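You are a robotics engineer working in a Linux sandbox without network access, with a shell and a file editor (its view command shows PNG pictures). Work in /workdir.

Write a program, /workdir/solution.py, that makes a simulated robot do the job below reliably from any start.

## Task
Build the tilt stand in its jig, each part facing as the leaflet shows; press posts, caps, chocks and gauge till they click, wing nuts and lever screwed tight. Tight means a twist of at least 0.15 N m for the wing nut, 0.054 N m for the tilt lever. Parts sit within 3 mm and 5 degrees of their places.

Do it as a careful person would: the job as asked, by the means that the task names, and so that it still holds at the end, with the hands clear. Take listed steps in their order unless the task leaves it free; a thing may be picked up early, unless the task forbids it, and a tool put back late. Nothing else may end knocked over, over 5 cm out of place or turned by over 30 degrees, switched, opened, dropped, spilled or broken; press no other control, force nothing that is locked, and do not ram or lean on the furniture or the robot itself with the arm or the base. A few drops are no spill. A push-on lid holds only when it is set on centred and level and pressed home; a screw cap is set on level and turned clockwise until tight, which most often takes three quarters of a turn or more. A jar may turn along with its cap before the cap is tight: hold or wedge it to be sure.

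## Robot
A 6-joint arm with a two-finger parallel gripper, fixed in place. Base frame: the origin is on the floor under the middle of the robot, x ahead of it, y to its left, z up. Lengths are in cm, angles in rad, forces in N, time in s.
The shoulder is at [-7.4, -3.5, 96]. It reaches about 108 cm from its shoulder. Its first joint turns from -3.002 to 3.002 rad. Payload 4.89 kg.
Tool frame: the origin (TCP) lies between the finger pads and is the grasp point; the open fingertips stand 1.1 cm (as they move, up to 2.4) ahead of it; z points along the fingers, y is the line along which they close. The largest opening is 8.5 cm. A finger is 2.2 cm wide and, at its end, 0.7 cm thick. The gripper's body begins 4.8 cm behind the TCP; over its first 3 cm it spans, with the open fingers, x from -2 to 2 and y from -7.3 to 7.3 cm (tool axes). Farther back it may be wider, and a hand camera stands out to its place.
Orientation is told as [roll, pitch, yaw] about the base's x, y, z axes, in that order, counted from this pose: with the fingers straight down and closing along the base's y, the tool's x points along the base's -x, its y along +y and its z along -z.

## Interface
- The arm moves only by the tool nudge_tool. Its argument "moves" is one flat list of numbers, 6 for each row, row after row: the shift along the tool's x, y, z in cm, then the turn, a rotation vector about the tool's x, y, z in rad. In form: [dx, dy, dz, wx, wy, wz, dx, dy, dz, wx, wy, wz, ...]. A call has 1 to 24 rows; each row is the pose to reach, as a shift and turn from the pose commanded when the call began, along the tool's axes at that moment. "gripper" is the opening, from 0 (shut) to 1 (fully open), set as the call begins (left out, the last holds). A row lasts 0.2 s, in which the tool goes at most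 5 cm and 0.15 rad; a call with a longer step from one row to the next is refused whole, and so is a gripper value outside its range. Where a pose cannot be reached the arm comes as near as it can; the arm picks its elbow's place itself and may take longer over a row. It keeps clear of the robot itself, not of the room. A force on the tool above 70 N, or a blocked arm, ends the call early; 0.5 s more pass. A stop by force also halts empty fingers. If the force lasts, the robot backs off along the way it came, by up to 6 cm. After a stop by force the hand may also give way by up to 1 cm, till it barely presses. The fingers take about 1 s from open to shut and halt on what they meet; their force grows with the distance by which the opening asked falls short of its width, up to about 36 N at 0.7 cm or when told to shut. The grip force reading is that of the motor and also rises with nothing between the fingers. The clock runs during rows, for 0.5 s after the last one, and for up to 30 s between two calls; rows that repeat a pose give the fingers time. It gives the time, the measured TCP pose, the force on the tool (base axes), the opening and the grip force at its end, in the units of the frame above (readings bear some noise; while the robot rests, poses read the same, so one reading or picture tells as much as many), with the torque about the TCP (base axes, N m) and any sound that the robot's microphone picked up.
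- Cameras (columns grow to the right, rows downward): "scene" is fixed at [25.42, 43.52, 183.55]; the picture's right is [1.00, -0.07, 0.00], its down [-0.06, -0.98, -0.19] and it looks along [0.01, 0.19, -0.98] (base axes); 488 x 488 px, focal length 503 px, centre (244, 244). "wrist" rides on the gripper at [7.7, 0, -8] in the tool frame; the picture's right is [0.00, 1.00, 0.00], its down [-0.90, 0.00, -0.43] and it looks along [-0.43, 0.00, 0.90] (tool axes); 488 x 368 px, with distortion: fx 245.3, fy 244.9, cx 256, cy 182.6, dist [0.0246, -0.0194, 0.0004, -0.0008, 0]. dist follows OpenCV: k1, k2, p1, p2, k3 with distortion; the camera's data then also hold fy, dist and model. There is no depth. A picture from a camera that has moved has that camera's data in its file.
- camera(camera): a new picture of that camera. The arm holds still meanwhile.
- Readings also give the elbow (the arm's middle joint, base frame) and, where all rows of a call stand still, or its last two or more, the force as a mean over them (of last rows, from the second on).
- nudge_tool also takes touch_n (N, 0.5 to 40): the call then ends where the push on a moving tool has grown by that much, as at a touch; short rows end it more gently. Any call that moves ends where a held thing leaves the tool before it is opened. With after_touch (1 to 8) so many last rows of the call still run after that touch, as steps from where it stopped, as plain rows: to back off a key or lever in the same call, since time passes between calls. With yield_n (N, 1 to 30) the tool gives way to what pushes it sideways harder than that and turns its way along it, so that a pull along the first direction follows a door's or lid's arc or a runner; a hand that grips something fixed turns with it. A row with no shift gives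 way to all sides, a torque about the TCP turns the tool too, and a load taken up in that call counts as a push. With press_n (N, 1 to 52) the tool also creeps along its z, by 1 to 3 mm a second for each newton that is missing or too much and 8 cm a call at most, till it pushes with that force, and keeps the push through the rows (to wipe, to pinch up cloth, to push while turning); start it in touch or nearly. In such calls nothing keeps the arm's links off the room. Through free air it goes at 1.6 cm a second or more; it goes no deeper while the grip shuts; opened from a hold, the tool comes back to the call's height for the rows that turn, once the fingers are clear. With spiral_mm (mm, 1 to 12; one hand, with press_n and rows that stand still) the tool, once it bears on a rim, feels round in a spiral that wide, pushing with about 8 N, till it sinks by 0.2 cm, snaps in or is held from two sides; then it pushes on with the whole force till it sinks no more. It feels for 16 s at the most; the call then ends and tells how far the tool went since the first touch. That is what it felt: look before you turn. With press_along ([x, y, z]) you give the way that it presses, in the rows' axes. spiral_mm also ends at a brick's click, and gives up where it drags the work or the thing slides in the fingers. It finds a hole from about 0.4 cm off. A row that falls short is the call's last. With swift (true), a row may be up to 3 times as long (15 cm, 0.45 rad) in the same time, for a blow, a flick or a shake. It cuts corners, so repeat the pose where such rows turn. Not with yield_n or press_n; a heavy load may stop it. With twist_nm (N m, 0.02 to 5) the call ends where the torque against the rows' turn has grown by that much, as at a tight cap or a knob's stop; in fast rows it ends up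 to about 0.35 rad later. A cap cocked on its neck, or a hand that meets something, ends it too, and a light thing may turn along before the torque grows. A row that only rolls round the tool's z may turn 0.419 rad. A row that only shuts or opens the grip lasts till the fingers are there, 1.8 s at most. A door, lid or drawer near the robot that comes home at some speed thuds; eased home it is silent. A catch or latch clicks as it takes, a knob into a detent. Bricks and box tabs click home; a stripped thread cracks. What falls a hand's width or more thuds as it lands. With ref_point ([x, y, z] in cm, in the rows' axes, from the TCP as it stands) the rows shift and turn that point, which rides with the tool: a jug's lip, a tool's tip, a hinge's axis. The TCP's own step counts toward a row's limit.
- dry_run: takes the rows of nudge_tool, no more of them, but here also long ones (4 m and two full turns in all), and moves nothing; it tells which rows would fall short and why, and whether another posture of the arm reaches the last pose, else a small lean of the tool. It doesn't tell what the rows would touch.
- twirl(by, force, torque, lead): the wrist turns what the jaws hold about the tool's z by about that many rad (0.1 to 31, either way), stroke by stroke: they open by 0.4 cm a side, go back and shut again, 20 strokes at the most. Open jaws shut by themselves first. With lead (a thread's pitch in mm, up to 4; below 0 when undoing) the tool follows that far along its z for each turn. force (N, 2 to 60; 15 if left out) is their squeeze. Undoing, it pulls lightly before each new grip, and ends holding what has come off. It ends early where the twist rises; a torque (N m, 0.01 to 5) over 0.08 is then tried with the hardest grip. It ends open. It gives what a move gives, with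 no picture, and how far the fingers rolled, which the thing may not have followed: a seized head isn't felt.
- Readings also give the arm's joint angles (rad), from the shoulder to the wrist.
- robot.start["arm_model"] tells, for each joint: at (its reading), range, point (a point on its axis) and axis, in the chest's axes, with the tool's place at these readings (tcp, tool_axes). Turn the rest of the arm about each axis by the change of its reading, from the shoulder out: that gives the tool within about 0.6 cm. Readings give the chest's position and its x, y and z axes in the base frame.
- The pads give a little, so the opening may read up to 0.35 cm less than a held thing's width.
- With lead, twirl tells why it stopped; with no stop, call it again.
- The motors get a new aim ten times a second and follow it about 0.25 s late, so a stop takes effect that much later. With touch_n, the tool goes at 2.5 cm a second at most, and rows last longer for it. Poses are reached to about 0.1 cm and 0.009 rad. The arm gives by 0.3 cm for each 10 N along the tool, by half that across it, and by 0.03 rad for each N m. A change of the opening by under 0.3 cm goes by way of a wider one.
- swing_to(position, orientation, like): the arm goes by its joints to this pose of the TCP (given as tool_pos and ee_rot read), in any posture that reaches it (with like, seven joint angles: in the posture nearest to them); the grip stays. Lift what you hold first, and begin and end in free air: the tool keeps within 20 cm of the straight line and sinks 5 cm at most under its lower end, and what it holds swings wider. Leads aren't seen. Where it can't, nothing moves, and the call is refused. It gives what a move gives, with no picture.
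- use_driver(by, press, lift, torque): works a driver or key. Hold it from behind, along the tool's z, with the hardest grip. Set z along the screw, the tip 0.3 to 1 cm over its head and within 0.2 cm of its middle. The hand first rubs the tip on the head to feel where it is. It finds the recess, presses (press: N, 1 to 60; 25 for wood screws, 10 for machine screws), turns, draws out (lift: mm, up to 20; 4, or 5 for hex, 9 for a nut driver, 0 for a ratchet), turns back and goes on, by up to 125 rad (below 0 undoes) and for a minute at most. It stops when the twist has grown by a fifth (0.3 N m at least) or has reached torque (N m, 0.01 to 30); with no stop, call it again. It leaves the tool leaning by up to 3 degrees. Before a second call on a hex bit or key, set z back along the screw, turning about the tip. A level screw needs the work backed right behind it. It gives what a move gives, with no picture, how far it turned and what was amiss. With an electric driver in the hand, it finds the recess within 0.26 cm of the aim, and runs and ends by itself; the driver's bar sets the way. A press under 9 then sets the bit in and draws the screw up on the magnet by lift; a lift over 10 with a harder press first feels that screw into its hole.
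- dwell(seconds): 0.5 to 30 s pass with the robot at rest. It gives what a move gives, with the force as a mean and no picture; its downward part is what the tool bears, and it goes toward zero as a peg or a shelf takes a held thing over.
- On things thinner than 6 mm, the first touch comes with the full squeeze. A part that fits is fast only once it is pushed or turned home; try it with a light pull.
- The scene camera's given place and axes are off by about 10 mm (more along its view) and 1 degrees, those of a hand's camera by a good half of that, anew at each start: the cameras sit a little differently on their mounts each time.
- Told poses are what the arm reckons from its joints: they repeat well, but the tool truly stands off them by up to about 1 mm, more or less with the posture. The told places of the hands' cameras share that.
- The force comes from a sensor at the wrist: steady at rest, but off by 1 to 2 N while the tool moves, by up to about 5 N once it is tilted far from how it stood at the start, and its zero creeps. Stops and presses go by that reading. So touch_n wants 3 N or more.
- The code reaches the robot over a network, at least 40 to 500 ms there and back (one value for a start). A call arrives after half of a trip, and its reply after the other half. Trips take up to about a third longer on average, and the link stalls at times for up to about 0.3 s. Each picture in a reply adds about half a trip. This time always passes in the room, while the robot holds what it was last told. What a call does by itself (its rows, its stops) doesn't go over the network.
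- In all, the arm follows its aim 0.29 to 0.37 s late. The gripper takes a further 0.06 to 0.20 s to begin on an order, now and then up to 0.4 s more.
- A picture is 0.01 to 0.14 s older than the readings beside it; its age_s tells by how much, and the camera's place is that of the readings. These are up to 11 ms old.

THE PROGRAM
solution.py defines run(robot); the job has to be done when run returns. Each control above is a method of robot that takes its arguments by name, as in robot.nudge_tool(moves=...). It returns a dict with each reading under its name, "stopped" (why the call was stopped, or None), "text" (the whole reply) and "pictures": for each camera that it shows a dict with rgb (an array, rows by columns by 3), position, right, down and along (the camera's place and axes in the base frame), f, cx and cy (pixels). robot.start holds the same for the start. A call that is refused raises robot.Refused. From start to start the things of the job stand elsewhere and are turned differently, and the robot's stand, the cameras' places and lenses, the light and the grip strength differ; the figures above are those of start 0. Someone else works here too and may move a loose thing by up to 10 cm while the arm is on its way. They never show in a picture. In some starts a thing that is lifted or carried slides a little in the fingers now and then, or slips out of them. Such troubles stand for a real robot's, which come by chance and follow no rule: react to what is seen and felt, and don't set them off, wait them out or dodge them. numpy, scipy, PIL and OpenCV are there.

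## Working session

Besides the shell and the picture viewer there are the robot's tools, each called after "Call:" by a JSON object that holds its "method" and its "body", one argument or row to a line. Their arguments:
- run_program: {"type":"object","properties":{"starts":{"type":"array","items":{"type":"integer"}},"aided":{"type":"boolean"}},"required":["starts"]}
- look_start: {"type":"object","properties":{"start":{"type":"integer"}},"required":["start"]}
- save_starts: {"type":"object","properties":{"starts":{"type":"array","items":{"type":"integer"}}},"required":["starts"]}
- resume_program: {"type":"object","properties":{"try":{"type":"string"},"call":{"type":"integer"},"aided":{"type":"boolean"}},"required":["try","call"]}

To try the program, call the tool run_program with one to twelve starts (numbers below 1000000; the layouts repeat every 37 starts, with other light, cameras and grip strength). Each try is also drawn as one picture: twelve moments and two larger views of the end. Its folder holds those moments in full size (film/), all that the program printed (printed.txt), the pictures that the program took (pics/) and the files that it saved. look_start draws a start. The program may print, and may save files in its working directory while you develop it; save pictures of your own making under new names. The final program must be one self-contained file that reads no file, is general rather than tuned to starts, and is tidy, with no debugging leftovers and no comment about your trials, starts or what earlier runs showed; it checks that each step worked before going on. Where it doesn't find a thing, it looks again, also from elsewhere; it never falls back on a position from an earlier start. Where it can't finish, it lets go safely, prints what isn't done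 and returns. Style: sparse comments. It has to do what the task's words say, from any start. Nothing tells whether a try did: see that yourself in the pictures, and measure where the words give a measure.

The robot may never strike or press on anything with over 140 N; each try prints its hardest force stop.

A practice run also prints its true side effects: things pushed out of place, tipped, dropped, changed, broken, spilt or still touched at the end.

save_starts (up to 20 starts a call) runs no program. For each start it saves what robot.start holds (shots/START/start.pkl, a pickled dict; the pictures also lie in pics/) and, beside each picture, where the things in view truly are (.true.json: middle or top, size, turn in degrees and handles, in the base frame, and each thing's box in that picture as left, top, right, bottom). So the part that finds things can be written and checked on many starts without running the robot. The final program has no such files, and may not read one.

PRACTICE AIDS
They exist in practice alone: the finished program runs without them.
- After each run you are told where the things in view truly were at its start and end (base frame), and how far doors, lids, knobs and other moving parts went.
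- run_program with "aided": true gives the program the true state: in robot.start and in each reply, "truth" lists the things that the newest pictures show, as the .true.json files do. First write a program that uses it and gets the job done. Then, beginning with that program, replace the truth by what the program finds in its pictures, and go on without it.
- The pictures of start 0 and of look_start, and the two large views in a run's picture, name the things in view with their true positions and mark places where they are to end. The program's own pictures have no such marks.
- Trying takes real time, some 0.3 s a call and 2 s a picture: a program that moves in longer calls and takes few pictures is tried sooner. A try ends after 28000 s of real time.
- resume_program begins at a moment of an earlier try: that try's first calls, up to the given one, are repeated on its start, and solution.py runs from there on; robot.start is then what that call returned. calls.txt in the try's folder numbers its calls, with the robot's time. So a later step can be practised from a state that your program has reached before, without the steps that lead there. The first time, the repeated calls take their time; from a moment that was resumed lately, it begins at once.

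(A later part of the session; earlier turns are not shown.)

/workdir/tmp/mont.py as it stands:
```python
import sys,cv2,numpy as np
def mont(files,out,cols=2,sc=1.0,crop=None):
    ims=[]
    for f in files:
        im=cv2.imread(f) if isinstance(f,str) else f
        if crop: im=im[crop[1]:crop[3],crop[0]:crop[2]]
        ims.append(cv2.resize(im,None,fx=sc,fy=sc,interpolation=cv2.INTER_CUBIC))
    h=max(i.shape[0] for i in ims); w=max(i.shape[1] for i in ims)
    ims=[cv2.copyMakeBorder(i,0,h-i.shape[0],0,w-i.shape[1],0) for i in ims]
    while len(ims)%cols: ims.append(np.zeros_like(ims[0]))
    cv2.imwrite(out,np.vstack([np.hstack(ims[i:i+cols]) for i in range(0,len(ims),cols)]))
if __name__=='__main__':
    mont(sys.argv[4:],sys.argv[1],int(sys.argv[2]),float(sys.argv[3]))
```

Call:
{"method": "run_program", "body": {
  "starts": [13],
  "aided": true
}}

```text
start 13: the program ran to its end; ended at 168 s after 108 calls; force stops 0; side effects: none; picture: runs/006_start13/film.png
truly, at the start (base frame, cm): bearing upright middle [14.5, 54.2, 78.9], turned 20.0 degrees; thick washer middle [8.2, 51.5, 76.8], turned 0.0 degrees; bearing upright middle [-6.0, 49.7, 77.1], turned 119.0 degrees; thick washer middle [8.2, 57.7, 76.8], turned 0.0 degrees; tilt platform middle [55.3, 70.4, 78.0], turned 0.0 degrees; wing nut middle [13.6, 45.8, 74.9], turned -66.0 degrees; rest post middle [50.0, 52.5, 78.5], turned 0.0 degrees; wing nut middle [2.3, 61.9, 76.7], turned 44.0 degrees; rest post middle [55.0, 52.5, 78.5], turned 0.0 degrees; bearing cap middle [22.0, 75.2, 76.5], turned -23.0 degrees; wheel chock middle [-3.6, 65.9, 74.8], turned 176.0 degrees; bearing cap middle [14.2, 62.8, 76.5], turned 164.0 degrees; wheel chock middle [38.7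, 74.3, 76.6], turned 82.0 degrees; angle gauge middle [10.7, 73.5, 77.3], turned -149.0 degrees; tilt lever middle [48.9, 60.8, 79.2], turned 75.0 degrees; stand base middle [34.0, 61.5, 77.3], turned 0.0 degrees
truly, at the end (base frame, cm): bearing upright middle [14.5, 54.2, 78.9], turned 20.0 degrees; thick washer middle [8.2, 51.5, 76.8], turned 0.0 degrees; bearing upright middle [-6.0, 49.7, 77.1], turned 119.0 degrees; thick washer middle [8.2, 57.7, 76.8], turned 0.0 degrees; tilt platform middle [55.3, 70.4, 78.0], turned 0.0 degrees; rest post middle [50.0, 52.5, 78.5], turned 0.0 degrees; wing nut middle [2.3, 61.9, 76.7], turned 44.0 degrees; rest post middle [55.0, 52.5, 78.5], turned 0.0 degrees; bearing cap middle [22.0, 75.2, 76.5], turned -23.0 degrees; wheel chock middle [-3.6, 65.9, 74.8], turned 176.0 degrees; bearing cap middle [14.2, 62.8, 76.5], turned 164.0 degrees; wheel chock middle [38.7, 74.3, 76.6], turned 82.0 degrees; angle gauge middle [10.7, 73.5, 77.3], turned -149.0 degrees; tilt lever middle [48.9, 60.8, 79.2], turned 75.0 degrees; tilt stand leaflet middle [33.0, 94.1, 87.3], turned -6.0 degrees; blue project board middle [34.0, 64.0, 75.8], turned 0.0 degrees
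gauge -1.0 None [7.29, 72.9, 83.53]
gauge 0.5 None [9.24, 72.42, 83.55]
gauge 2.0 None [9.86, 74.29, 83.5]
upright 2.08 None [-5.64, 51.32, 84.67]
upright 0.5 None [-6.79, 47.38, 84.63]
upright -1.06 None [-10.68, 48.48, 84.62]
upright -2.3 None [-10.32, 51.81, 84.58]
chockdown -1.57 None [-5.09, 66.07, 80.21]
chockdown 0 None [-5.82, 66.74, 80.26]
nut -1.15 None [9.8, 45.25, 81.82]
nut 0.42 None [12.17, 44.39, 81.79]
washer -1.57 None [4.28, 57.95, 83.81]
cap -0.4 None [19.38, 74.36, 82.75]
cap 1.17 None [20.87, 74.98, 82.8]
chock -0.14 None [36.39, 73.44, 82.93]
chock -1.7 None [35.42, 74.68, 82.96]
lever -1.57 None [43.5, 61.01, 86.7]
hub 0 None [62.89, 70.08, 84.35]
hub 1.57 None [63.35, 70.59, 84.31]
axle -1.57 None [51.3, 82.21, 85.05]
```

```bash
cd /workdir; cat > tmp/t.py <<'E'
import pickle,cv2,numpy as np,sys
sys.path.insert(0,'tmp'); from mont import mont
L=pickle.load(open('runs/006_start13/log.pkl','rb'))
ims=[(t,o['pictures']['wrist']['rgb'][...,::-1]) for t,o in L if t.startswith('cam:')]
lf=[i[::-1,::-1][95:285,130:340] for t,i in ims if t=='cam:leaf']
mont(lf[8:12]+lf[4:8],'tmp/a.png',4,2.1)
mont(lf[0:4],'tmp/b.png',2,4)
for t,o in L[-8:]: print(t,o['text'] if t=='nudge' else '')
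E
python3 tmp/t.py | grep -v -e chest -e torque -e force -e opening
```

```text
nudge clock: 156.2
tool_pos: [63.29, 70.57, 91.98]
ee_rot: [-0.007, -0.302, 2.365]
joint angles: [0.661, 1.316, 0.0, 0.03, 1.311, 1.271, -1.709]
elbow: [37.98, 25.79, 106.69]
out of reach, approached as far as the arm can: row 7 (row 7: joint 3 at its end (1 is at the shoulder); short by 0.2 cm and 0.122 rad)
joints allow a turn about the tool's z of: [4.712, -1.222]
nudge clock: 157.7
tool_pos: [63.35, 70.59, 84.31]
ee_rot: [-0.004, -0.302, 2.363]
joint angles: [0.66, 1.25, 0.0, 0.363, 1.574, 1.271, -1.709]
elbow: [37.4, 25.29, 109.4]
joints allow a turn about the tool's z of: [4.712, -1.222]
cam:hub 
nudge clock: 159.5
tool_pos: [63.33, 70.57, 91.94]
ee_rot: [-0.007, -0.3, 2.363]
joint angles: [0.661, 1.312, 0.0, 0.038, 1.318, 1.272, -1.707]
elbow: [37.99, 25.8, 106.81]
joints allow a turn about the tool's z of: [4.712, -1.222]
nudge clock: 163.9
tool_pos: [51.31, 82.23, 91.96]
ee_rot: [0.012, -0.302, -0.045]
joint angles: [0.988, 1.328, 0.0, 0.059, 1.557, 1.824, 1.011]
elbow: [28.07, 34.78, 106.21]
out of reach, approached as far as the arm can: row 18 (row 18: joint 3 at its end (1 is at the shoulder); short by 0.4 cm and 0.052 rad)
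joints allow a turn about the tool's z of: [1.92, -4.014]
nudge clock: 165.4
tool_pos: [51.3, 82.21, 85.05]
ee_rot: [0.011, -0.302, -0.044]
joint angles: [0.99, 1.276, 0.0, 0.34, 1.784, 1.824, 1.011]
elbow: [27.81, 34.4, 108.31]
joints allow a turn about the tool's z of: [1.92, -4.014]
cam:axle 
nudge clock: 167.4
tool_pos: [51.19, 82.0, 93.76]
ee_rot: [0.017, -0.305, -0.044]
joint angles: [0.988, 1.319, 0.0, 0.033, 1.527, 1.822, 1.007]
elbow: [28.11, 34.8, 106.62]
out of reach, approached as far as the arm can: row 3 (row 3: joint 3 at its end (1 is at the shoulder); short by 1.2 cm and 0.0 rad)
joints allow a turn about the tool's z of: [1.92, -4.014]
```

View /workdir/tmp/a.png

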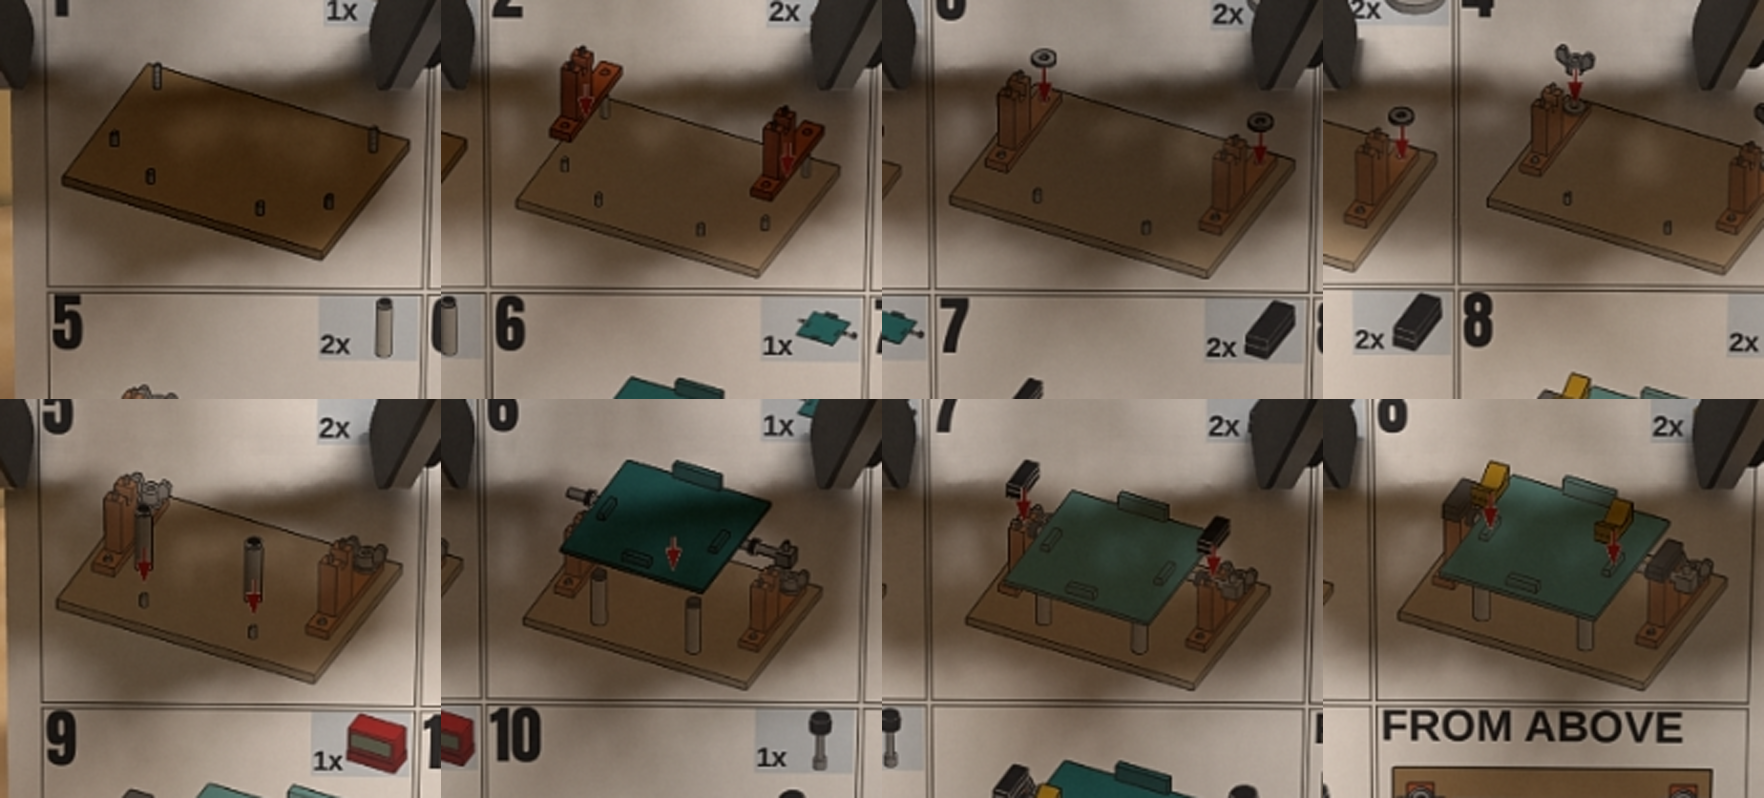

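View /workdir/tmp/b.png

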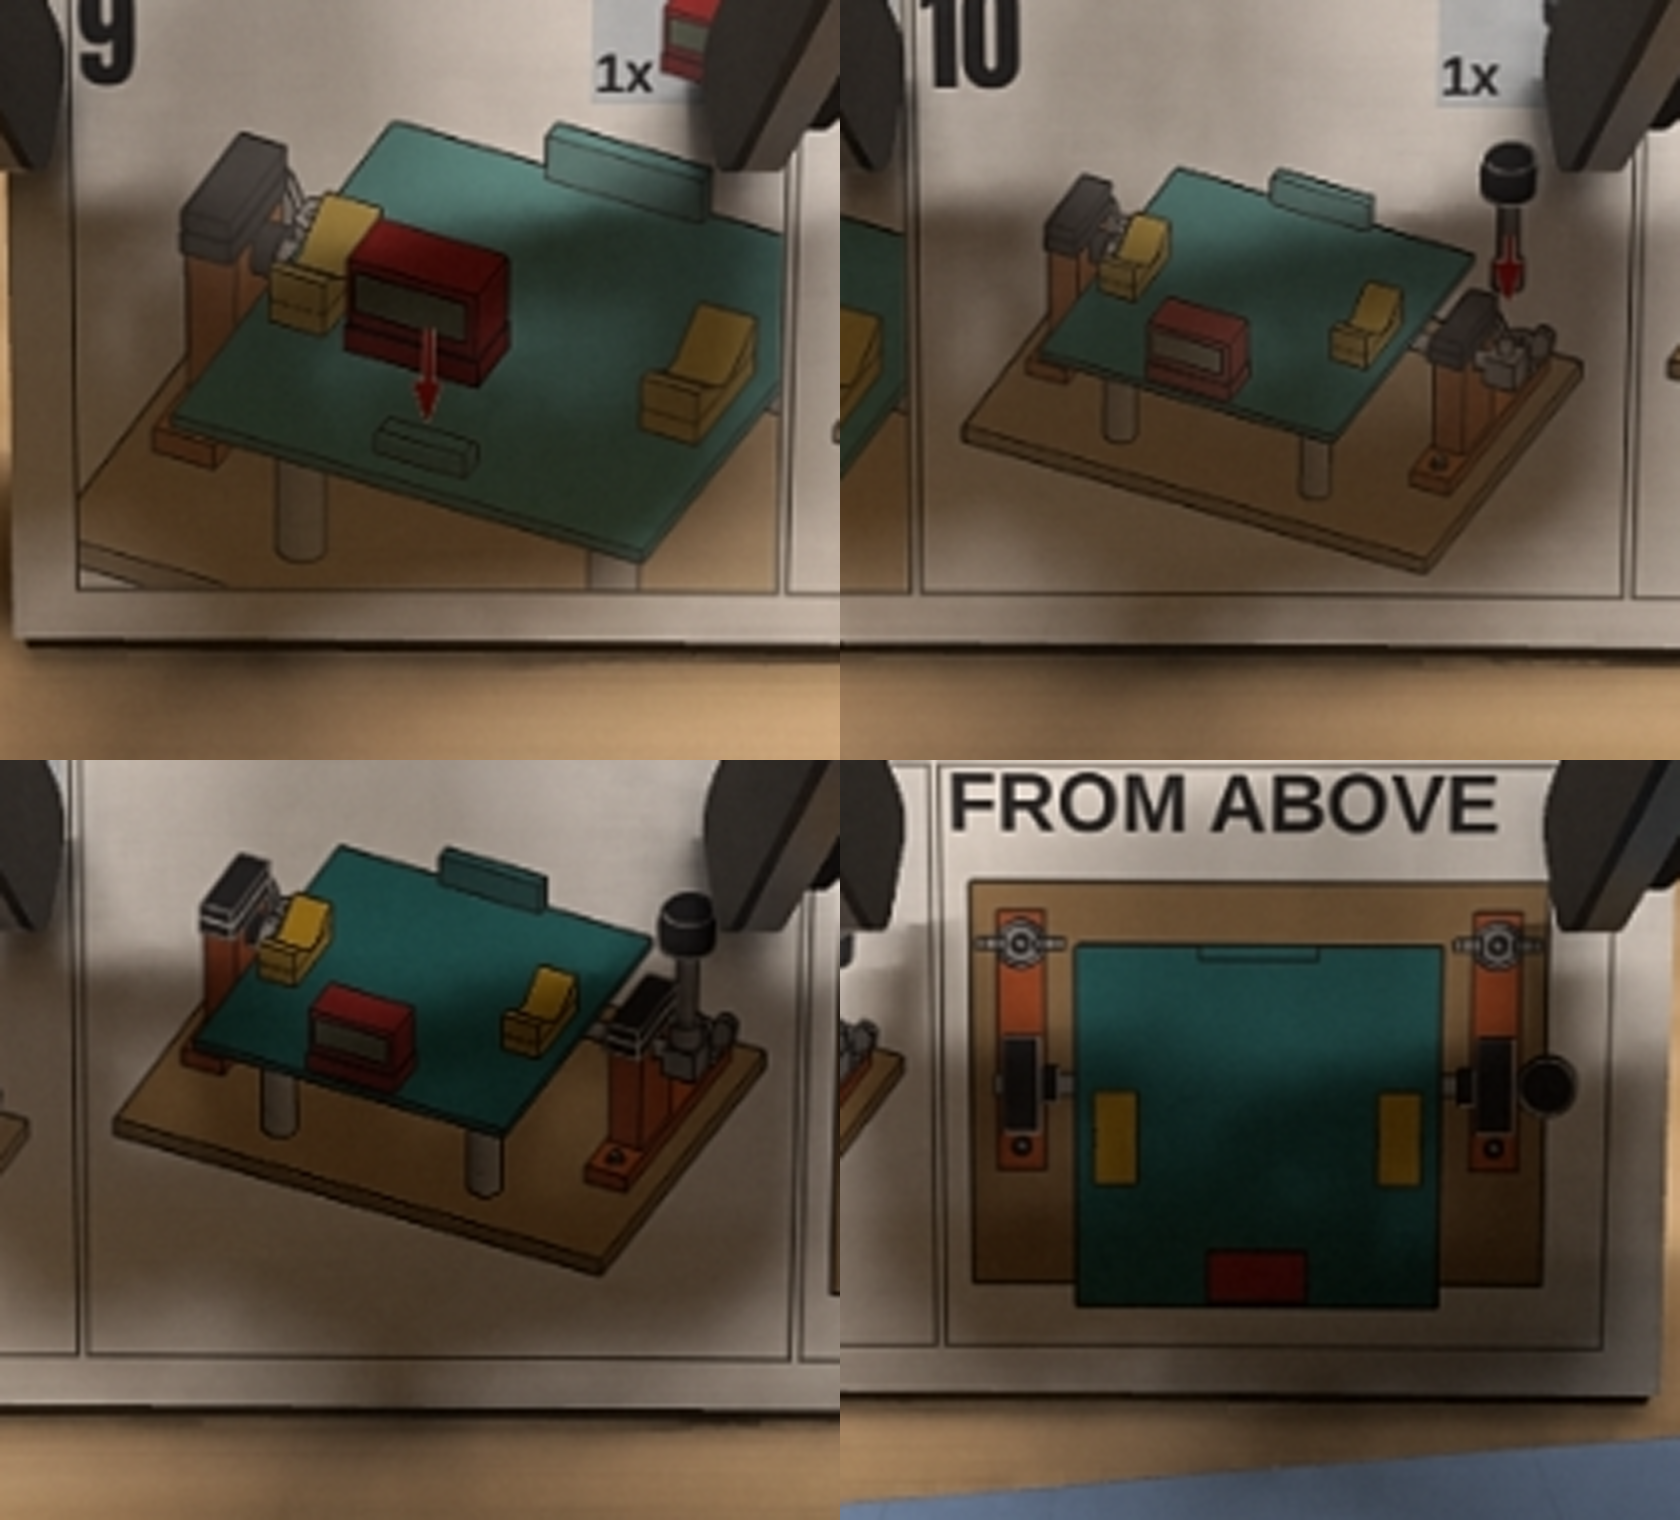

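```bash
cd /workdir; cat > tmp/t.py <<'E'
import pickle,cv2,numpy as np,sys
sys.path.insert(0,'tmp'); from mont import mont
L=pickle.load(open('runs/006_start13/log.pkl','rb'))
ims=[(t,o['pictures']['wrist']['rgb'][...,::-1]) for t,o in L if t.startswith('cam:') and t!='cam:leaf']
def cr(i,r): return cv2.resize(i[::-1,::-1][185-r:185+r,231-r:231+r],(440,440),interpolation=cv2.INTER_CUBIC)
g=lambda i:(255*(i/255.)**0.7).astype(np.uint8)
mont([g(cr(i,85 if t in('cam:upright',) else 55 if t in ('cam:lever','cam:hub') else 48)) for t,i in ims[:19]],'tmp/a.png',4,1)
E
python3 tmp/t.py
```

```text
(no output)
```

View /workdir/tmp/a.png

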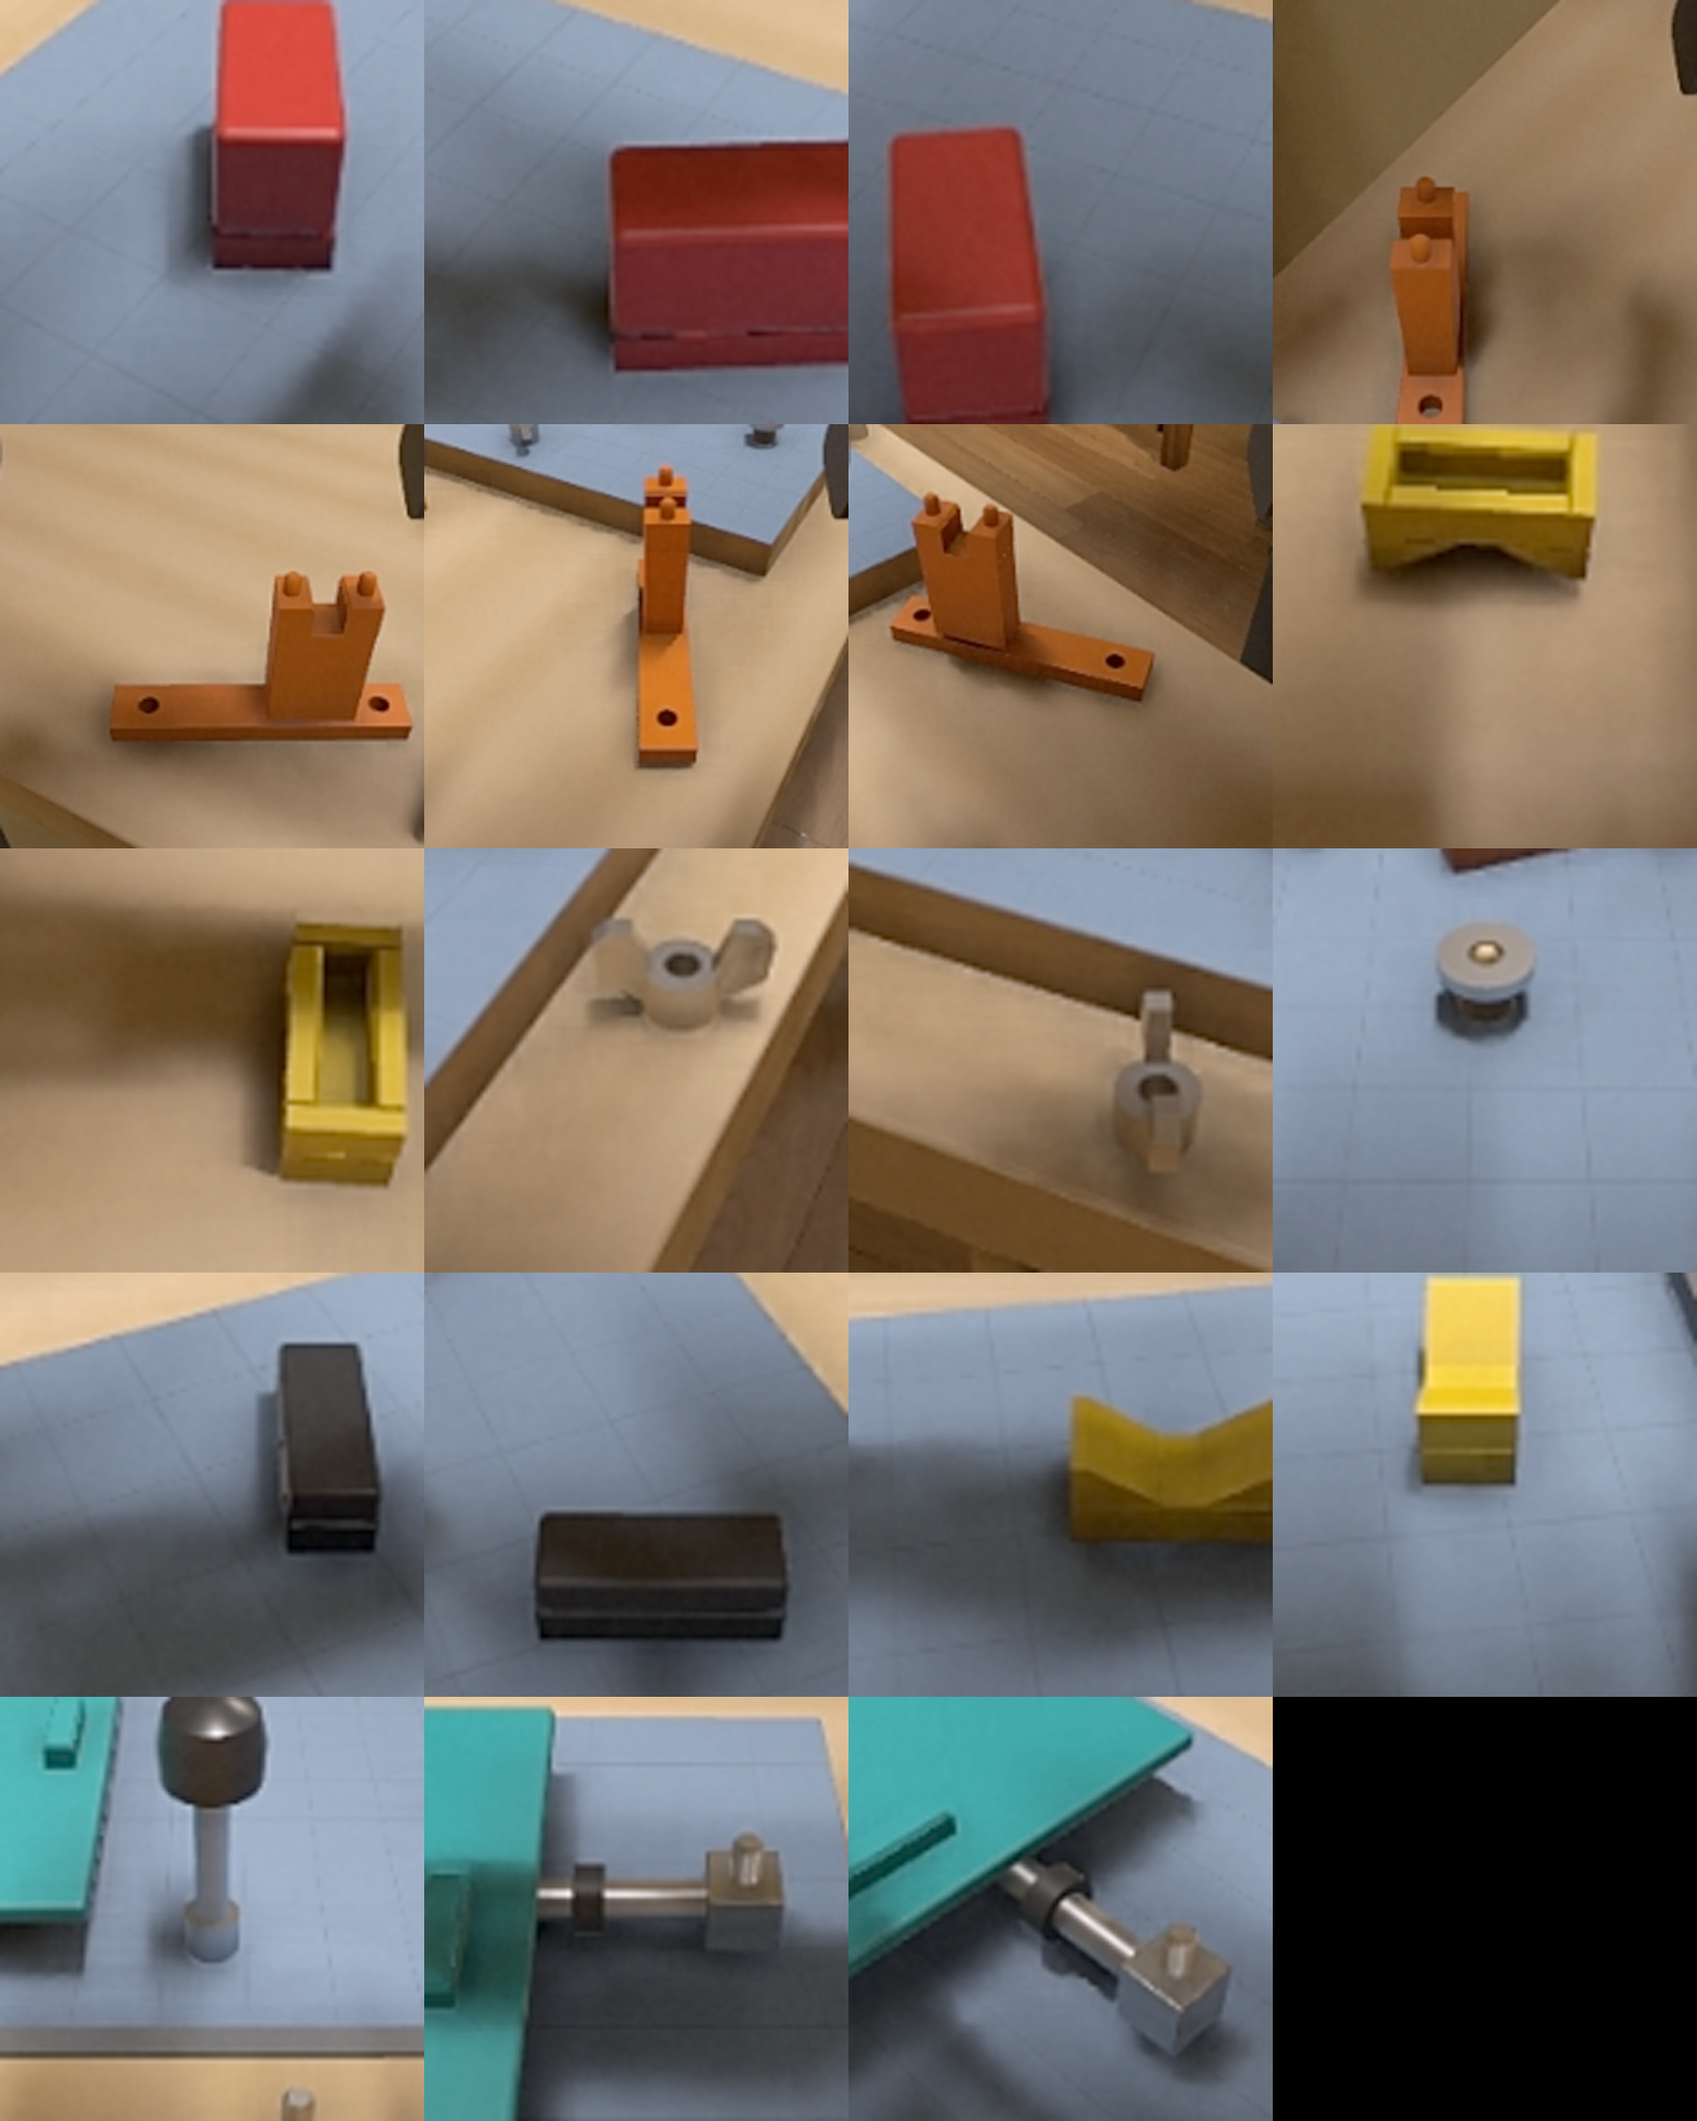

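```bash
cd /workdir; cat > src/a_geom.py <<'E'
"""Builds the tilt stand: finds the parts with the cameras, sets them upright and fits them in the leaflet's order.

Lengths are in cm. Poses are 4 x 4 matrices. The jig frame lies on the board under the middle of the
stand's base, x to the right and y towards the leaflet.
"""
import itertools

import cv2
import numpy as np
from scipy import ndimage
from scipy.spatial import ConvexHull
from scipy.spatial.transform import Rotation

PI = np.pi
EX, EY, EZ = np.eye(3)
DOWN = np.diag([-1.0, 1.0, -1.0])


# ---------------------------------------------------------------- geometry

def rot(v):
    return cv2.Rodrigues(np.asarray(v, float))[0]


def rotvec(R):
    return Rotation.from_matrix(R[:3, :3]).as_rotvec()


def rz(a):
    return rot([0, 0, a])


def pose(p=(0, 0, 0), R=None):
    T = np.eye(4)
    T[:3, 3] = p
    if R is not None:
        T[:3, :3] = R
    return T


def inv(T):
    return pose(-T[:3, :3].T @ T[:3, 3], T[:3, :3].T)


def apply(T, p):
    return np.asarray(p, float) @ T[:3, :3].T + T[:3, 3]


def shifted(T, d):
    return pose(T[:3, 3] + d, T[:3, :3])


def twist(x):
    return pose(x[:3], rot(x[3:6]))


def untwist(T):
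    return np.r_[T[:3, 3], rotvec(T)]


def norm(v):
    return float(np.linalg.norm(v))


def unit(v):
    v = np.asarray(v, float)
    return v / (np.linalg.norm(v, axis=-1, keepdims=True) + 1e-12)


def wrap(a):
    return (a + PI) % (2 * PI) - PI


def yaw_of(T):
    return float(np.arctan2(T[1, 0] - T[0, 1], T[0, 0] + T[1, 1]))


def tilt_of(T):
    return float(np.arccos(np.clip(T[2, 2], -1, 1)))


def turn_to(a, b):
    """The smallest rotation that takes direction a to b."""
    axis = np.cross(a, b)
    return rot(unit(axis) * np.arctan2(norm(axis), np.dot(a, b)))


def level(T):
    return pose(T[:3, 3], turn_to(T[:3, 2], EZ) @ T[:3, :3])


# ---------------------------------------------------------------- shapes

class Solid:
    """A convex piece of a shape."""

    def __init__(self, corners, tag='', outline_only=False):
        corners = np.asarray(corners, float)
        hull = ConvexHull(corners)
        keep = np.unique(np.round(hull.equations, 5) + 0.0, axis=0, return_index=True)[1]
        self.planes = hull.equations[keep]
        self.corners = corners[hull.vertices]
        self.tag = tag
        self.edges = []
        on = np.abs(self.corners @ self.planes[:, :3].T + self.planes[:, 3]) < 1e-4
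        shared = on.T.astype(int) @ on.astype(int)
        for i, j in zip(*np.nonzero(np.triu(shared, 1) >= 2)):
            a, b = self.corners[on[:, i] & on[:, j]][:2]
            n, m = self.planes[i, :3], self.planes[j, :3]
            self.edges.append((a, b, n, m, outline_only or n @ m > 0.93))

    def depth(self, points):
        """Signed distance to the surface, negative inside; a little short near corners."""
        return (points @ self.planes[:, :3].T + self.planes[:, 3]).max(-1)


def box(x, y, z, tag=''):
    spans = [(-s, s) if np.isscalar(s) else s for s in (x, y, z)]
    return Solid(list(itertools.product(*spans)), tag)


def prism(profile, axis, span, tag='', **kw):
    return Solid([np.insert(np.array(p, float), axis, s) for p in profile for s in span], tag, **kw)


def lathe(profile, at=(0, 0), axis=2, tag='', sides=20, **kw):
    """A convex body of revolution from (radius, height) pairs."""
    turn = np.arange(sides) * 2 * PI / sides
    return Solid([np.insert([at[0] + r * np.cos(a), at[1] + r * np.sin(a)], axis, h)
                  for r, h in profile for a in turn], tag, **kw)


def rod(r, span, at=(0, 0), axis=2, tag=''):
    return lathe([(r, span[0]), (r, span[1])], at, axis, tag)


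def loop(points, normal, tag='mark'):
    """Edges drawn on a face: the rim of a hole, a slot or a display."""
    points, normal = np.asarray(points, float), np.asarray(normal, float)
    return [(a, b, normal, normal, False, tag) for a, b in zip(points, np.roll(points, -1, 0))]


def ring(r, at, z, up=1, tag='mark'):
    turn = np.arange(16) * PI / 8
    return loop(np.c_[at[0] + r * np.cos(turn), at[1] + r * np.sin(turn), np.full(16, z)], up * EZ, tag)


class Shape:
    """Convex pieces, with points along their edges for matching against pictures."""

    def __init__(self, solids, marks=(), step=0.2):
        self.solids = solids
        self.corners = np.vstack([s.corners for s in solids])
        self.lo, self.hi = self.corners.min(0), self.corners.max(0)
        self.centre = (self.lo + self.hi) / 2
        self.radius = np.linalg.norm(self.corners - self.centre, axis=1).max()
        self.planes = np.vstack([s.planes for s in solids])
        self.starts = np.cumsum([0] + [len(s.planes) for s in solids])[:-1]
        edges = [e + (s.tag,) for s in solids for e in s.edges] + list(marks)
        rows, tags = [], []
        for a, b, n, m, smooth, tag in edges:
            length = norm(b - a)
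            count = max(1, round(length / step))
            for t in (np.arange(count) + 0.5) / count:
                rows.append(np.r_[a + (b - a) * t, (b - a) / length, n, m, smooth, min(1.0, length / count / step)])
                tags.append(tag)
        rows, tags = np.array(rows), np.array(tags)
        point, n, m = rows[:, :3], rows[:, 6:9], rows[:, 9:12]
        # where two pieces meet flush there is no edge
        flush = np.zeros(len(rows), bool)
        for a, b in ((n, m), (m, n)):
            out = unit(a - b * (a * b).sum(1, keepdims=True))
            flush |= (self.depth(point + 0.02 * out - 0.004 * b) < 0) & (self.depth(point + 0.02 * out + 0.004 * b) > 0)
        flush &= (n * m).sum(1) < 0.999
        keep = ~flush & (self.depth(point) > -0.005)
        rows, self.tags = rows[keep], tags[keep]
        self.point, self.tangent, self.n, self.m = rows[:, :3], rows[:, 3:6], rows[:, 6:9], rows[:, 9:12]
        self.smooth, self.weight = rows[:, 12] > 0, rows[:, 13]

    def depth(self, points):
        d = points @ self.planes[:, :3].T + self.planes[:, 3]
        return np.maximum.reduceat(d, self.starts, axis=-1).min(-1)

    def entry(self, eye, points, shrink=0.0):
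        """The fraction of the way from eye to each point at which the shape is hit; inf for a miss."""
        at_eye = (self.planes[:, :3] @ eye + self.planes[:, 3] + shrink).astype(np.float32)
        slope = (points - eye).astype(np.float32) @ self.planes[:, :3].T.astype(np.float32)
        slope[np.abs(slope) < 1e-7] = 1e-7
        t = -at_eye / slope
        enter = np.maximum.reduceat(np.where(slope < 0, t, 0), self.starts, axis=1)
        leave = np.minimum.reduceat(np.where(slope > 0, t, np.inf), self.starts, axis=1)
        return np.where(enter < leave, enter, np.inf).min(1)

    def visible(self, eye):
        """Indices of the edge points seen from eye, and which of them lie on the outline."""
        to_eye = eye - self.point
        a, b = (to_eye * self.n).sum(1) > 0, (to_eye * self.m).sum(1) > 0
        idx = np.nonzero(np.where(self.smooth, a != b, a | b))[0]
        hit = self.entry(eye, self.point[idx], 0.012)
        return idx[hit > 1], ((a != b)[idx] & np.isinf(hit))[hit > 1]
E
cat > src/c_view.py <<'E'


# ---------------------------------------------------------------- pictures

class View:
    """One picture and the pose of its camera."""

    def __init__(self, pic, mount=None, opening=None):
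        self.rgb = np.ascontiguousarray(pic['rgb'])
        self.img = self.rgb.astype(np.float32)
        self.h, self.w = self.rgb.shape[:2]
        axes = np.c_[pic['right'], pic['down'], pic['along']]
        u, _, vt = np.linalg.svd(axes)
        self.told = pose(pic['position'], u @ vt)
        self.f = np.array([pic['f'], pic.get('fy', pic['f'])])
        self.c = np.array([pic['cx'], pic['cy']]) - 0.5
        self.dist = np.array(pic.get('dist', np.zeros(5)), float)
        self.mount = np.eye(4) if mount is None else mount
        self.opening = opening
        self.free = np.ones((self.h, self.w), bool)

    @property
    def T(self):
        return self.told @ self.mount

    def project(self, points):
        """Pixels of points given in the camera's frame."""
        z = np.maximum(points[..., 2], 0.3)
        x, y = points[..., 0] / z, points[..., 1] / z
        k1, k2, p1, p2, k3 = self.dist
        r = np.minimum(x * x + y * y, 2.0)
        k = 1 + r * (k1 + r * (k2 + r * k3))
        return np.stack([x * k + 2 * p1 * x * y + p2 * (r + 2 * x * x),
                         y * k + 2 * p2 * x * y + p1 * (r + 2 * y * y)], -1) * self.f + self.c

    def pixel(self, points):
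        return self.project(apply(inv(self.T), points))

    def rays(self, uv):
        K = np.array([[self.f[0], 0, self.c[0]], [0, self.f[1], self.c[1]], [0, 0, 1]])
        xy = cv2.undistortPoints(np.asarray(uv, float).reshape(-1, 1, 2), K, self.dist).reshape(-1, 2)
        return unit(np.c_[xy, np.ones(len(xy))]) @ self.T[:3, :3].T

    def on_plane(self, uv, z):
        eye, d = self.T[:3, 3], self.rays(uv)
        return eye + d * ((z - eye[2]) / np.minimum(d[:, 2], -1e-3))[:, None]

    def sees(self, uv, margin=3):
        u, v = np.round(uv[..., 0]).astype(int), np.round(uv[..., 1]).astype(int)
        inside = (u >= margin) & (u < self.w - margin) & (v >= margin) & (v < self.h - margin)
        return inside & self.free[v.clip(0, self.h - 1), u.clip(0, self.w - 1)]


def sample(img, uv, border=cv2.BORDER_REPLICATE):
    uv = np.asarray(uv, np.float32)
    flat = uv.reshape(-1, 2)
    padded = np.resize(flat, (-(-len(flat) // 256), 256, 2))
    out = cv2.remap(img, padded, None, cv2.INTER_LINEAR, borderMode=border)
    return out.reshape((-1,) + img.shape[2:])[:len(flat)].reshape(uv.shape[:-1] + img.shape[2:])


def triangulate(eyes, dirs):
    across = np.eye(3) - dirs[:, :, None] * dirs[:, None, :]
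    return np.linalg.solve(across.sum(0) + 1e-9 * np.eye(3), np.einsum('nij,nj->i', across, eyes))


class Edges:
    """The edges of a shape at pose T as one view should show them, and the picture's edges near them."""

    def __init__(self, view, shape, T, reach, others=(), tags=None):
        C = inv(view.T) @ T
        idx, outline = shape.visible(inv(C)[:3, 3])
        p = apply(C, shape.point[idx])
        uv = view.project(p)
        along = view.project(p + 0.01 * shape.tangent[idx] @ C[:3, :3].T) - uv
        stretch = np.linalg.norm(along, axis=1) * p[:, 2] / (0.01 * view.f[0])
        ok = view.sees(uv) & (p[:, 2] > 2) & (stretch > 0.25)
        if tags is not None:
            ok &= np.isin(shape.tags[idx], tags)
        for other, To in others:
            if ok.any():
                O = inv(To) @ view.T
                ok[ok] = other.entry(O[:3, 3], apply(O, p[ok]), 0.01) > 1
        self.idx, self.p, self.uv, self.outline, self.C = idx[ok], p[ok], uv[ok], outline[ok], C
        self.weight = shape.weight[self.idx] * np.minimum(stretch[ok], 1)
        along = unit(along[ok])
        self.normal = np.c_[along[:, 1], -along[:, 0]]
        x, y, z = self.p.T
        a, b = (self.normal * view.f).T
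        self.grad = np.c_[a / z, b / z, -(a * x + b * y) / z ** 2]
        self.offset = self.strength = np.zeros(0)
        if reach and len(self.idx):
            self.search(view, along, reach)

    def search(self, view, along, reach):
        s = np.arange(-reach - 1.5, reach + 1.6, 0.5)
        line = self.uv[:, None] + self.normal[:, None] * s[:, None]
        colour = sum(sample(view.img, line + k * along[:, None]) for k in (-1, 0, 1)) / 3
        step = np.linalg.norm(colour[:, 3:] - colour[:, :-3], axis=2)
        mid = (s[3:] + s[:-3])[1:-1] / 2
        before, here, after = step[:, :-2], step[:, 1:-1], step[:, 2:]
        peak = (here >= before) & (here > after)
        best = np.argmax(peak * np.sqrt(here) * np.exp(-0.5 * (mid / (0.6 * reach)) ** 2), axis=1)
        row = np.arange(len(best))
        a, b, c = before[row, best], here[row, best], after[row, best]
        self.offset = mid[best] + np.clip(0.25 * (c - a) / np.maximum(2 * b - a - c, 1e-3), -0.25, 0.25)
        floor = 3 + 0.04 * colour.mean((1, 2))
        self.strength = peak[row, best] * b ** 2 / (b ** 2 + (2 * floor) ** 2)

    def pull(self, scale):
        return self.weight * self.strength / (1 + (self.offset / scale) ** 2) ** 2

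    def by_object(self, centre):
        """How the edges move with a twist of the object about a point of its own frame."""
        g = self.grad @ self.C[:3, :3]
        return np.c_[g, np.cross(apply(inv(self.C), self.p) - centre, g)]

    def by_camera(self):
        return -np.c_[self.grad, np.cross(self.p, self.grad)]
E
cat > tmp/dev.py <<'E'
import sys,pickle,glob,json,time
sys.path.insert(0,'/workdir/tmp')
from mont import mont
for f in sorted(glob.glob('/workdir/src/[a-w]_*.py')): exec(compile(open(f).read(),f,'exec'))
np.set_printoptions(precision=3,suppress=True,linewidth=170)
def load_log(run):
    L=pickle.load(open(glob.glob(f'/workdir/runs/{run}*/log.pkl')[0],'rb'))
    return [(t[4:],o) for t,o in L if t.startswith('cam:')],L
def overlay(view,items,centre=None,r=50,size=440,gamma=0.7,flip=True):
    if centre is None: x0,y0,w,h=0,0,view.w,view.h
    else:
        c=view.pixel(np.array(centre,float)); x0,y0,w,h=int(c[0])-r,int(c[1])-r,2*r,2*r
    k=size/w
    M=np.array([[k,0,-(x0-0.5)*k-0.5],[0,k,-(y0-0.5)*k-0.5]])
    im=cv2.warpAffine((255*(view.rgb[...,::-1]/255.)**gamma).astype(np.uint8),M,(size,int(h*k)),flags=cv2.INTER_CUBIC)
    for it in items:
        e=Edges(view,it[0],it[1],0,others=it[2] if len(it)>2 else ())
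        for q,o in zip(e.uv,e.outline):
            q=M@np.r_[q,1]; cv2.circle(im,(int(q[0]*16),int(q[1]*16)),14,(0,255,0) if o else (255,255,0),-1,cv2.LINE_AA,4)
    return im[::-1,::-1].copy() if flip else im
E
cat > tmp/t.py <<'E'
exec(open('/workdir/tmp/dev.py').read())
C,L=load_log('004')
V=[View(o['pictures']['wrist']) for t,o in C]
P=lambda i,u,v:(V[i].T[:3,3],V[i].rays([[u/1.7,v/1.7]])[0])
def tri(*a): return triangulate(np.array([x[0] for x in a]),np.array([x[1] for x in a]))-[34,61.5,75.8]
print('board FL',tri(P(0,779,221),P(7,517,166),P(8,1633-830,167)))
print('board FR',tri(P(0,97,220),P(10,1004-830,793-626)))
print('board BL',tri(P(0,697,462),P(7,486,563),P(1,1623-830,292)))
print('jig FL',tri(P(7,114,263),P(8,1211-830,264),P(9,648,889-626)))
print('jig FR',tri(P(10,1421-830,889-626),P(9,235,889-626)))
print('base FL',tri(P(7,97,280),P(8,1196-830,280),P(9,632,907-626)))
print('jig BL',tri(P(7,185,481),P(8,1220-830,481),P(4,1549-830,792-626)))
print('pin L',tri(P(7,83,367),P(8,1169-830,367),P(9,589,993-626)))
print('ppin L',tri(P(8,1086-830,323),P(9,521,950-626)))
print('stud L',tri(P(7,114,473),P(8,1175-830,472),P(9,576,1097-626),P(4,1545-830,750-626)))
print(V[10].on_plane([[(1128-830)/1.7,(897-626)/1.7]],76.3)-[34,61.5,75.8])
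for t,o in C[:3]:
    print(inv(pose(o['_p'],o['_R']))@View(o['pictures']['wrist']).told)
E
python3 tmp/t.py
```

```text
board FL [-34.373 -12.322  -1.781]
board FR [ 34.353 -12.145  -3.204]
board BL [-34.329  19.604  -1.113]
jig FL [-12.088  -7.254  -1.284]
jig FR [11.14  -7.263 -1.289]
base FL [-11.198  -6.405  -0.837]
jig BL [-12.861  12.233   2.41 ]
pin L [-9.294 -1.247  0.113]
ppin L [-4.965 -4.144  0.076]
stud L [-10.127   8.975   2.82 ]
[[27.151 -7.428  0.5  ]]
[[-0.002 -0.903 -0.43   7.46 ]
 [ 1.    -0.002 -0.001  0.047]
 [ 0.    -0.43   0.903 -7.54 ]
 [ 0.     0.     0.     1.   ]]
[[-0.    -0.902 -0.433  7.473]
 [ 1.    -0.001  0.001 -0.033]
 [-0.002 -0.433  0.902 -7.478]
 [ 0.     0.     0.     1.   ]]
[[-0.001 -0.902 -0.432  7.455]
 [ 1.    -0.001  0.001 -0.033]
 [-0.001 -0.432  0.902 -7.49 ]
 [ 0.     0.     0.     1.   ]]
```

```bash
cd /workdir; cat > tmp/t.py <<'E'
exec(open('/workdir/tmp/dev.py').read())
from scipy.optimize import least_squares
C,L=load_log('004')
V=[View(o['pictures']['wrist']) for t,o in C]
print(V[0].f,V[0].c,V[0].dist)
obs={'board FL':[(0,779,221),(7,517,166),(8,1633-830,167)],
'board FR':[(0,97,220),(10,1004-830,793-626)],
'board BL':[(0,697,462),(7,486,563),(1,1623-830,292),(2,770,719-626)],
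'jig FL':[(7,114,263),(8,1211-830,264),(9,648,889-626),(0,550,272)],
'jig FR':[(10,1421-830,889-626),(9,235,889-626),(0,328,272)],
'base FL':[(7,97,280),(8,1196-830,280),(9,632,907-626)],
'jig BL':[(7,185,481),(8,1220-830,481),(4-1,1549-830,792-626),(1,1261-830,165)],
'pin L':[(7,83,367),(8,1169-830,367),(9,589,993-626)],
'ppin L':[(8,1086-830,323),(9,521,950-626)],
'stud L':[(7,114,473),(8,1175-830,472),(9,576,1097-626),(3,1545-830,750-626),(1,1176-830,122)]}
O=np.array([34,61.5,75.8])
def res(x):
    r=[]
    for v in V: v.mount=twist(x[:6])
    for k,(n,ob) in enumerate(obs.items()):
        for i,u,v in ob: r+=list(V[i].pixel(x[6+3*k:9+3*k]+O)-(np.array([u,v])/1.7-0.2))
    P=x[6:].reshape(-1,3)
    r+=[10*P[0,2],10*P[1,2],10*P[2,2],10*(P[0,0]+P[1,0]),10*((P[0,1]+P[2,1])/2-2.5)]
    return np.array(r+list(x[:6]*0.1))
x0=np.r_[np.zeros(6),np.ravel([[-33,-14,0],[33,-14,0],[-33,19,0],[-11,-8,1],[11,-8,1],[-11,-8,1],[-11,8,1],[-9,-2,1],[-5,-5,1],[-9,5,3]])]
s=least_squares(res,x0,loss='soft_l1')
print(s.x[:6],np.sqrt(np.mean(s.fun**2)))
for n,p in zip(obs,s.x[6:].reshape(-1,3)): print(n,p)
print(s.fun.round(1))
E
python3 tmp/t.py
```

```text
[245.3 244.9] [255.5 182.1] [ 0.025 -0.019  0.    -0.001  0.   ]
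[-0.268 -0.106 -2.041  0.003 -0.004 -0.004] 0.4265298676009759
board FL [-33.952 -13.457  -0.031]
board FR [ 33.952 -13.41   -0.01 ]
board BL [-34.028  18.406   0.02 ]
jig FL [-11.661  -8.318   0.488]
jig FR [11.54  -8.325  0.482]
base FL [-10.779  -7.475   0.954]
jig BL [-11.519   8.316   0.768]
pin L [-8.885 -2.324  1.909]
ppin L [-4.575 -5.212  1.847]
stud L [-8.824  5.096  2.853]
[ 1.7  0.2 -0.4  0.2 -0.  -0.1 -0.7  0.6  0.3 -0.3 -0.2 -0.   0.2 -0.9 -0.7  0.3  0.6  0.2 -0.  -0.  -0.  -0.1 -0.2  0.2  0.6 -0.1  0.1 -0.   0.1  0.2 -0.4 -0.3  0.2
  0.  -0.5  0.4  0.2 -0.4 -0.3  0.6  0.7  0.4 -0.3 -0.7  0.1  0.   0.4 -0.  -1.1  0.   0.4  0.   0.   0.4 -0.  -0.4 -0.7 -0.8 -0.3 -0.3 -0.1  0.4 -0.1 -0.4  0.7  0.7
 -0.3 -0.1  0.2 -0.  -0.3 -0.  -0.  -0.2  0.  -0.  -0. ]
```

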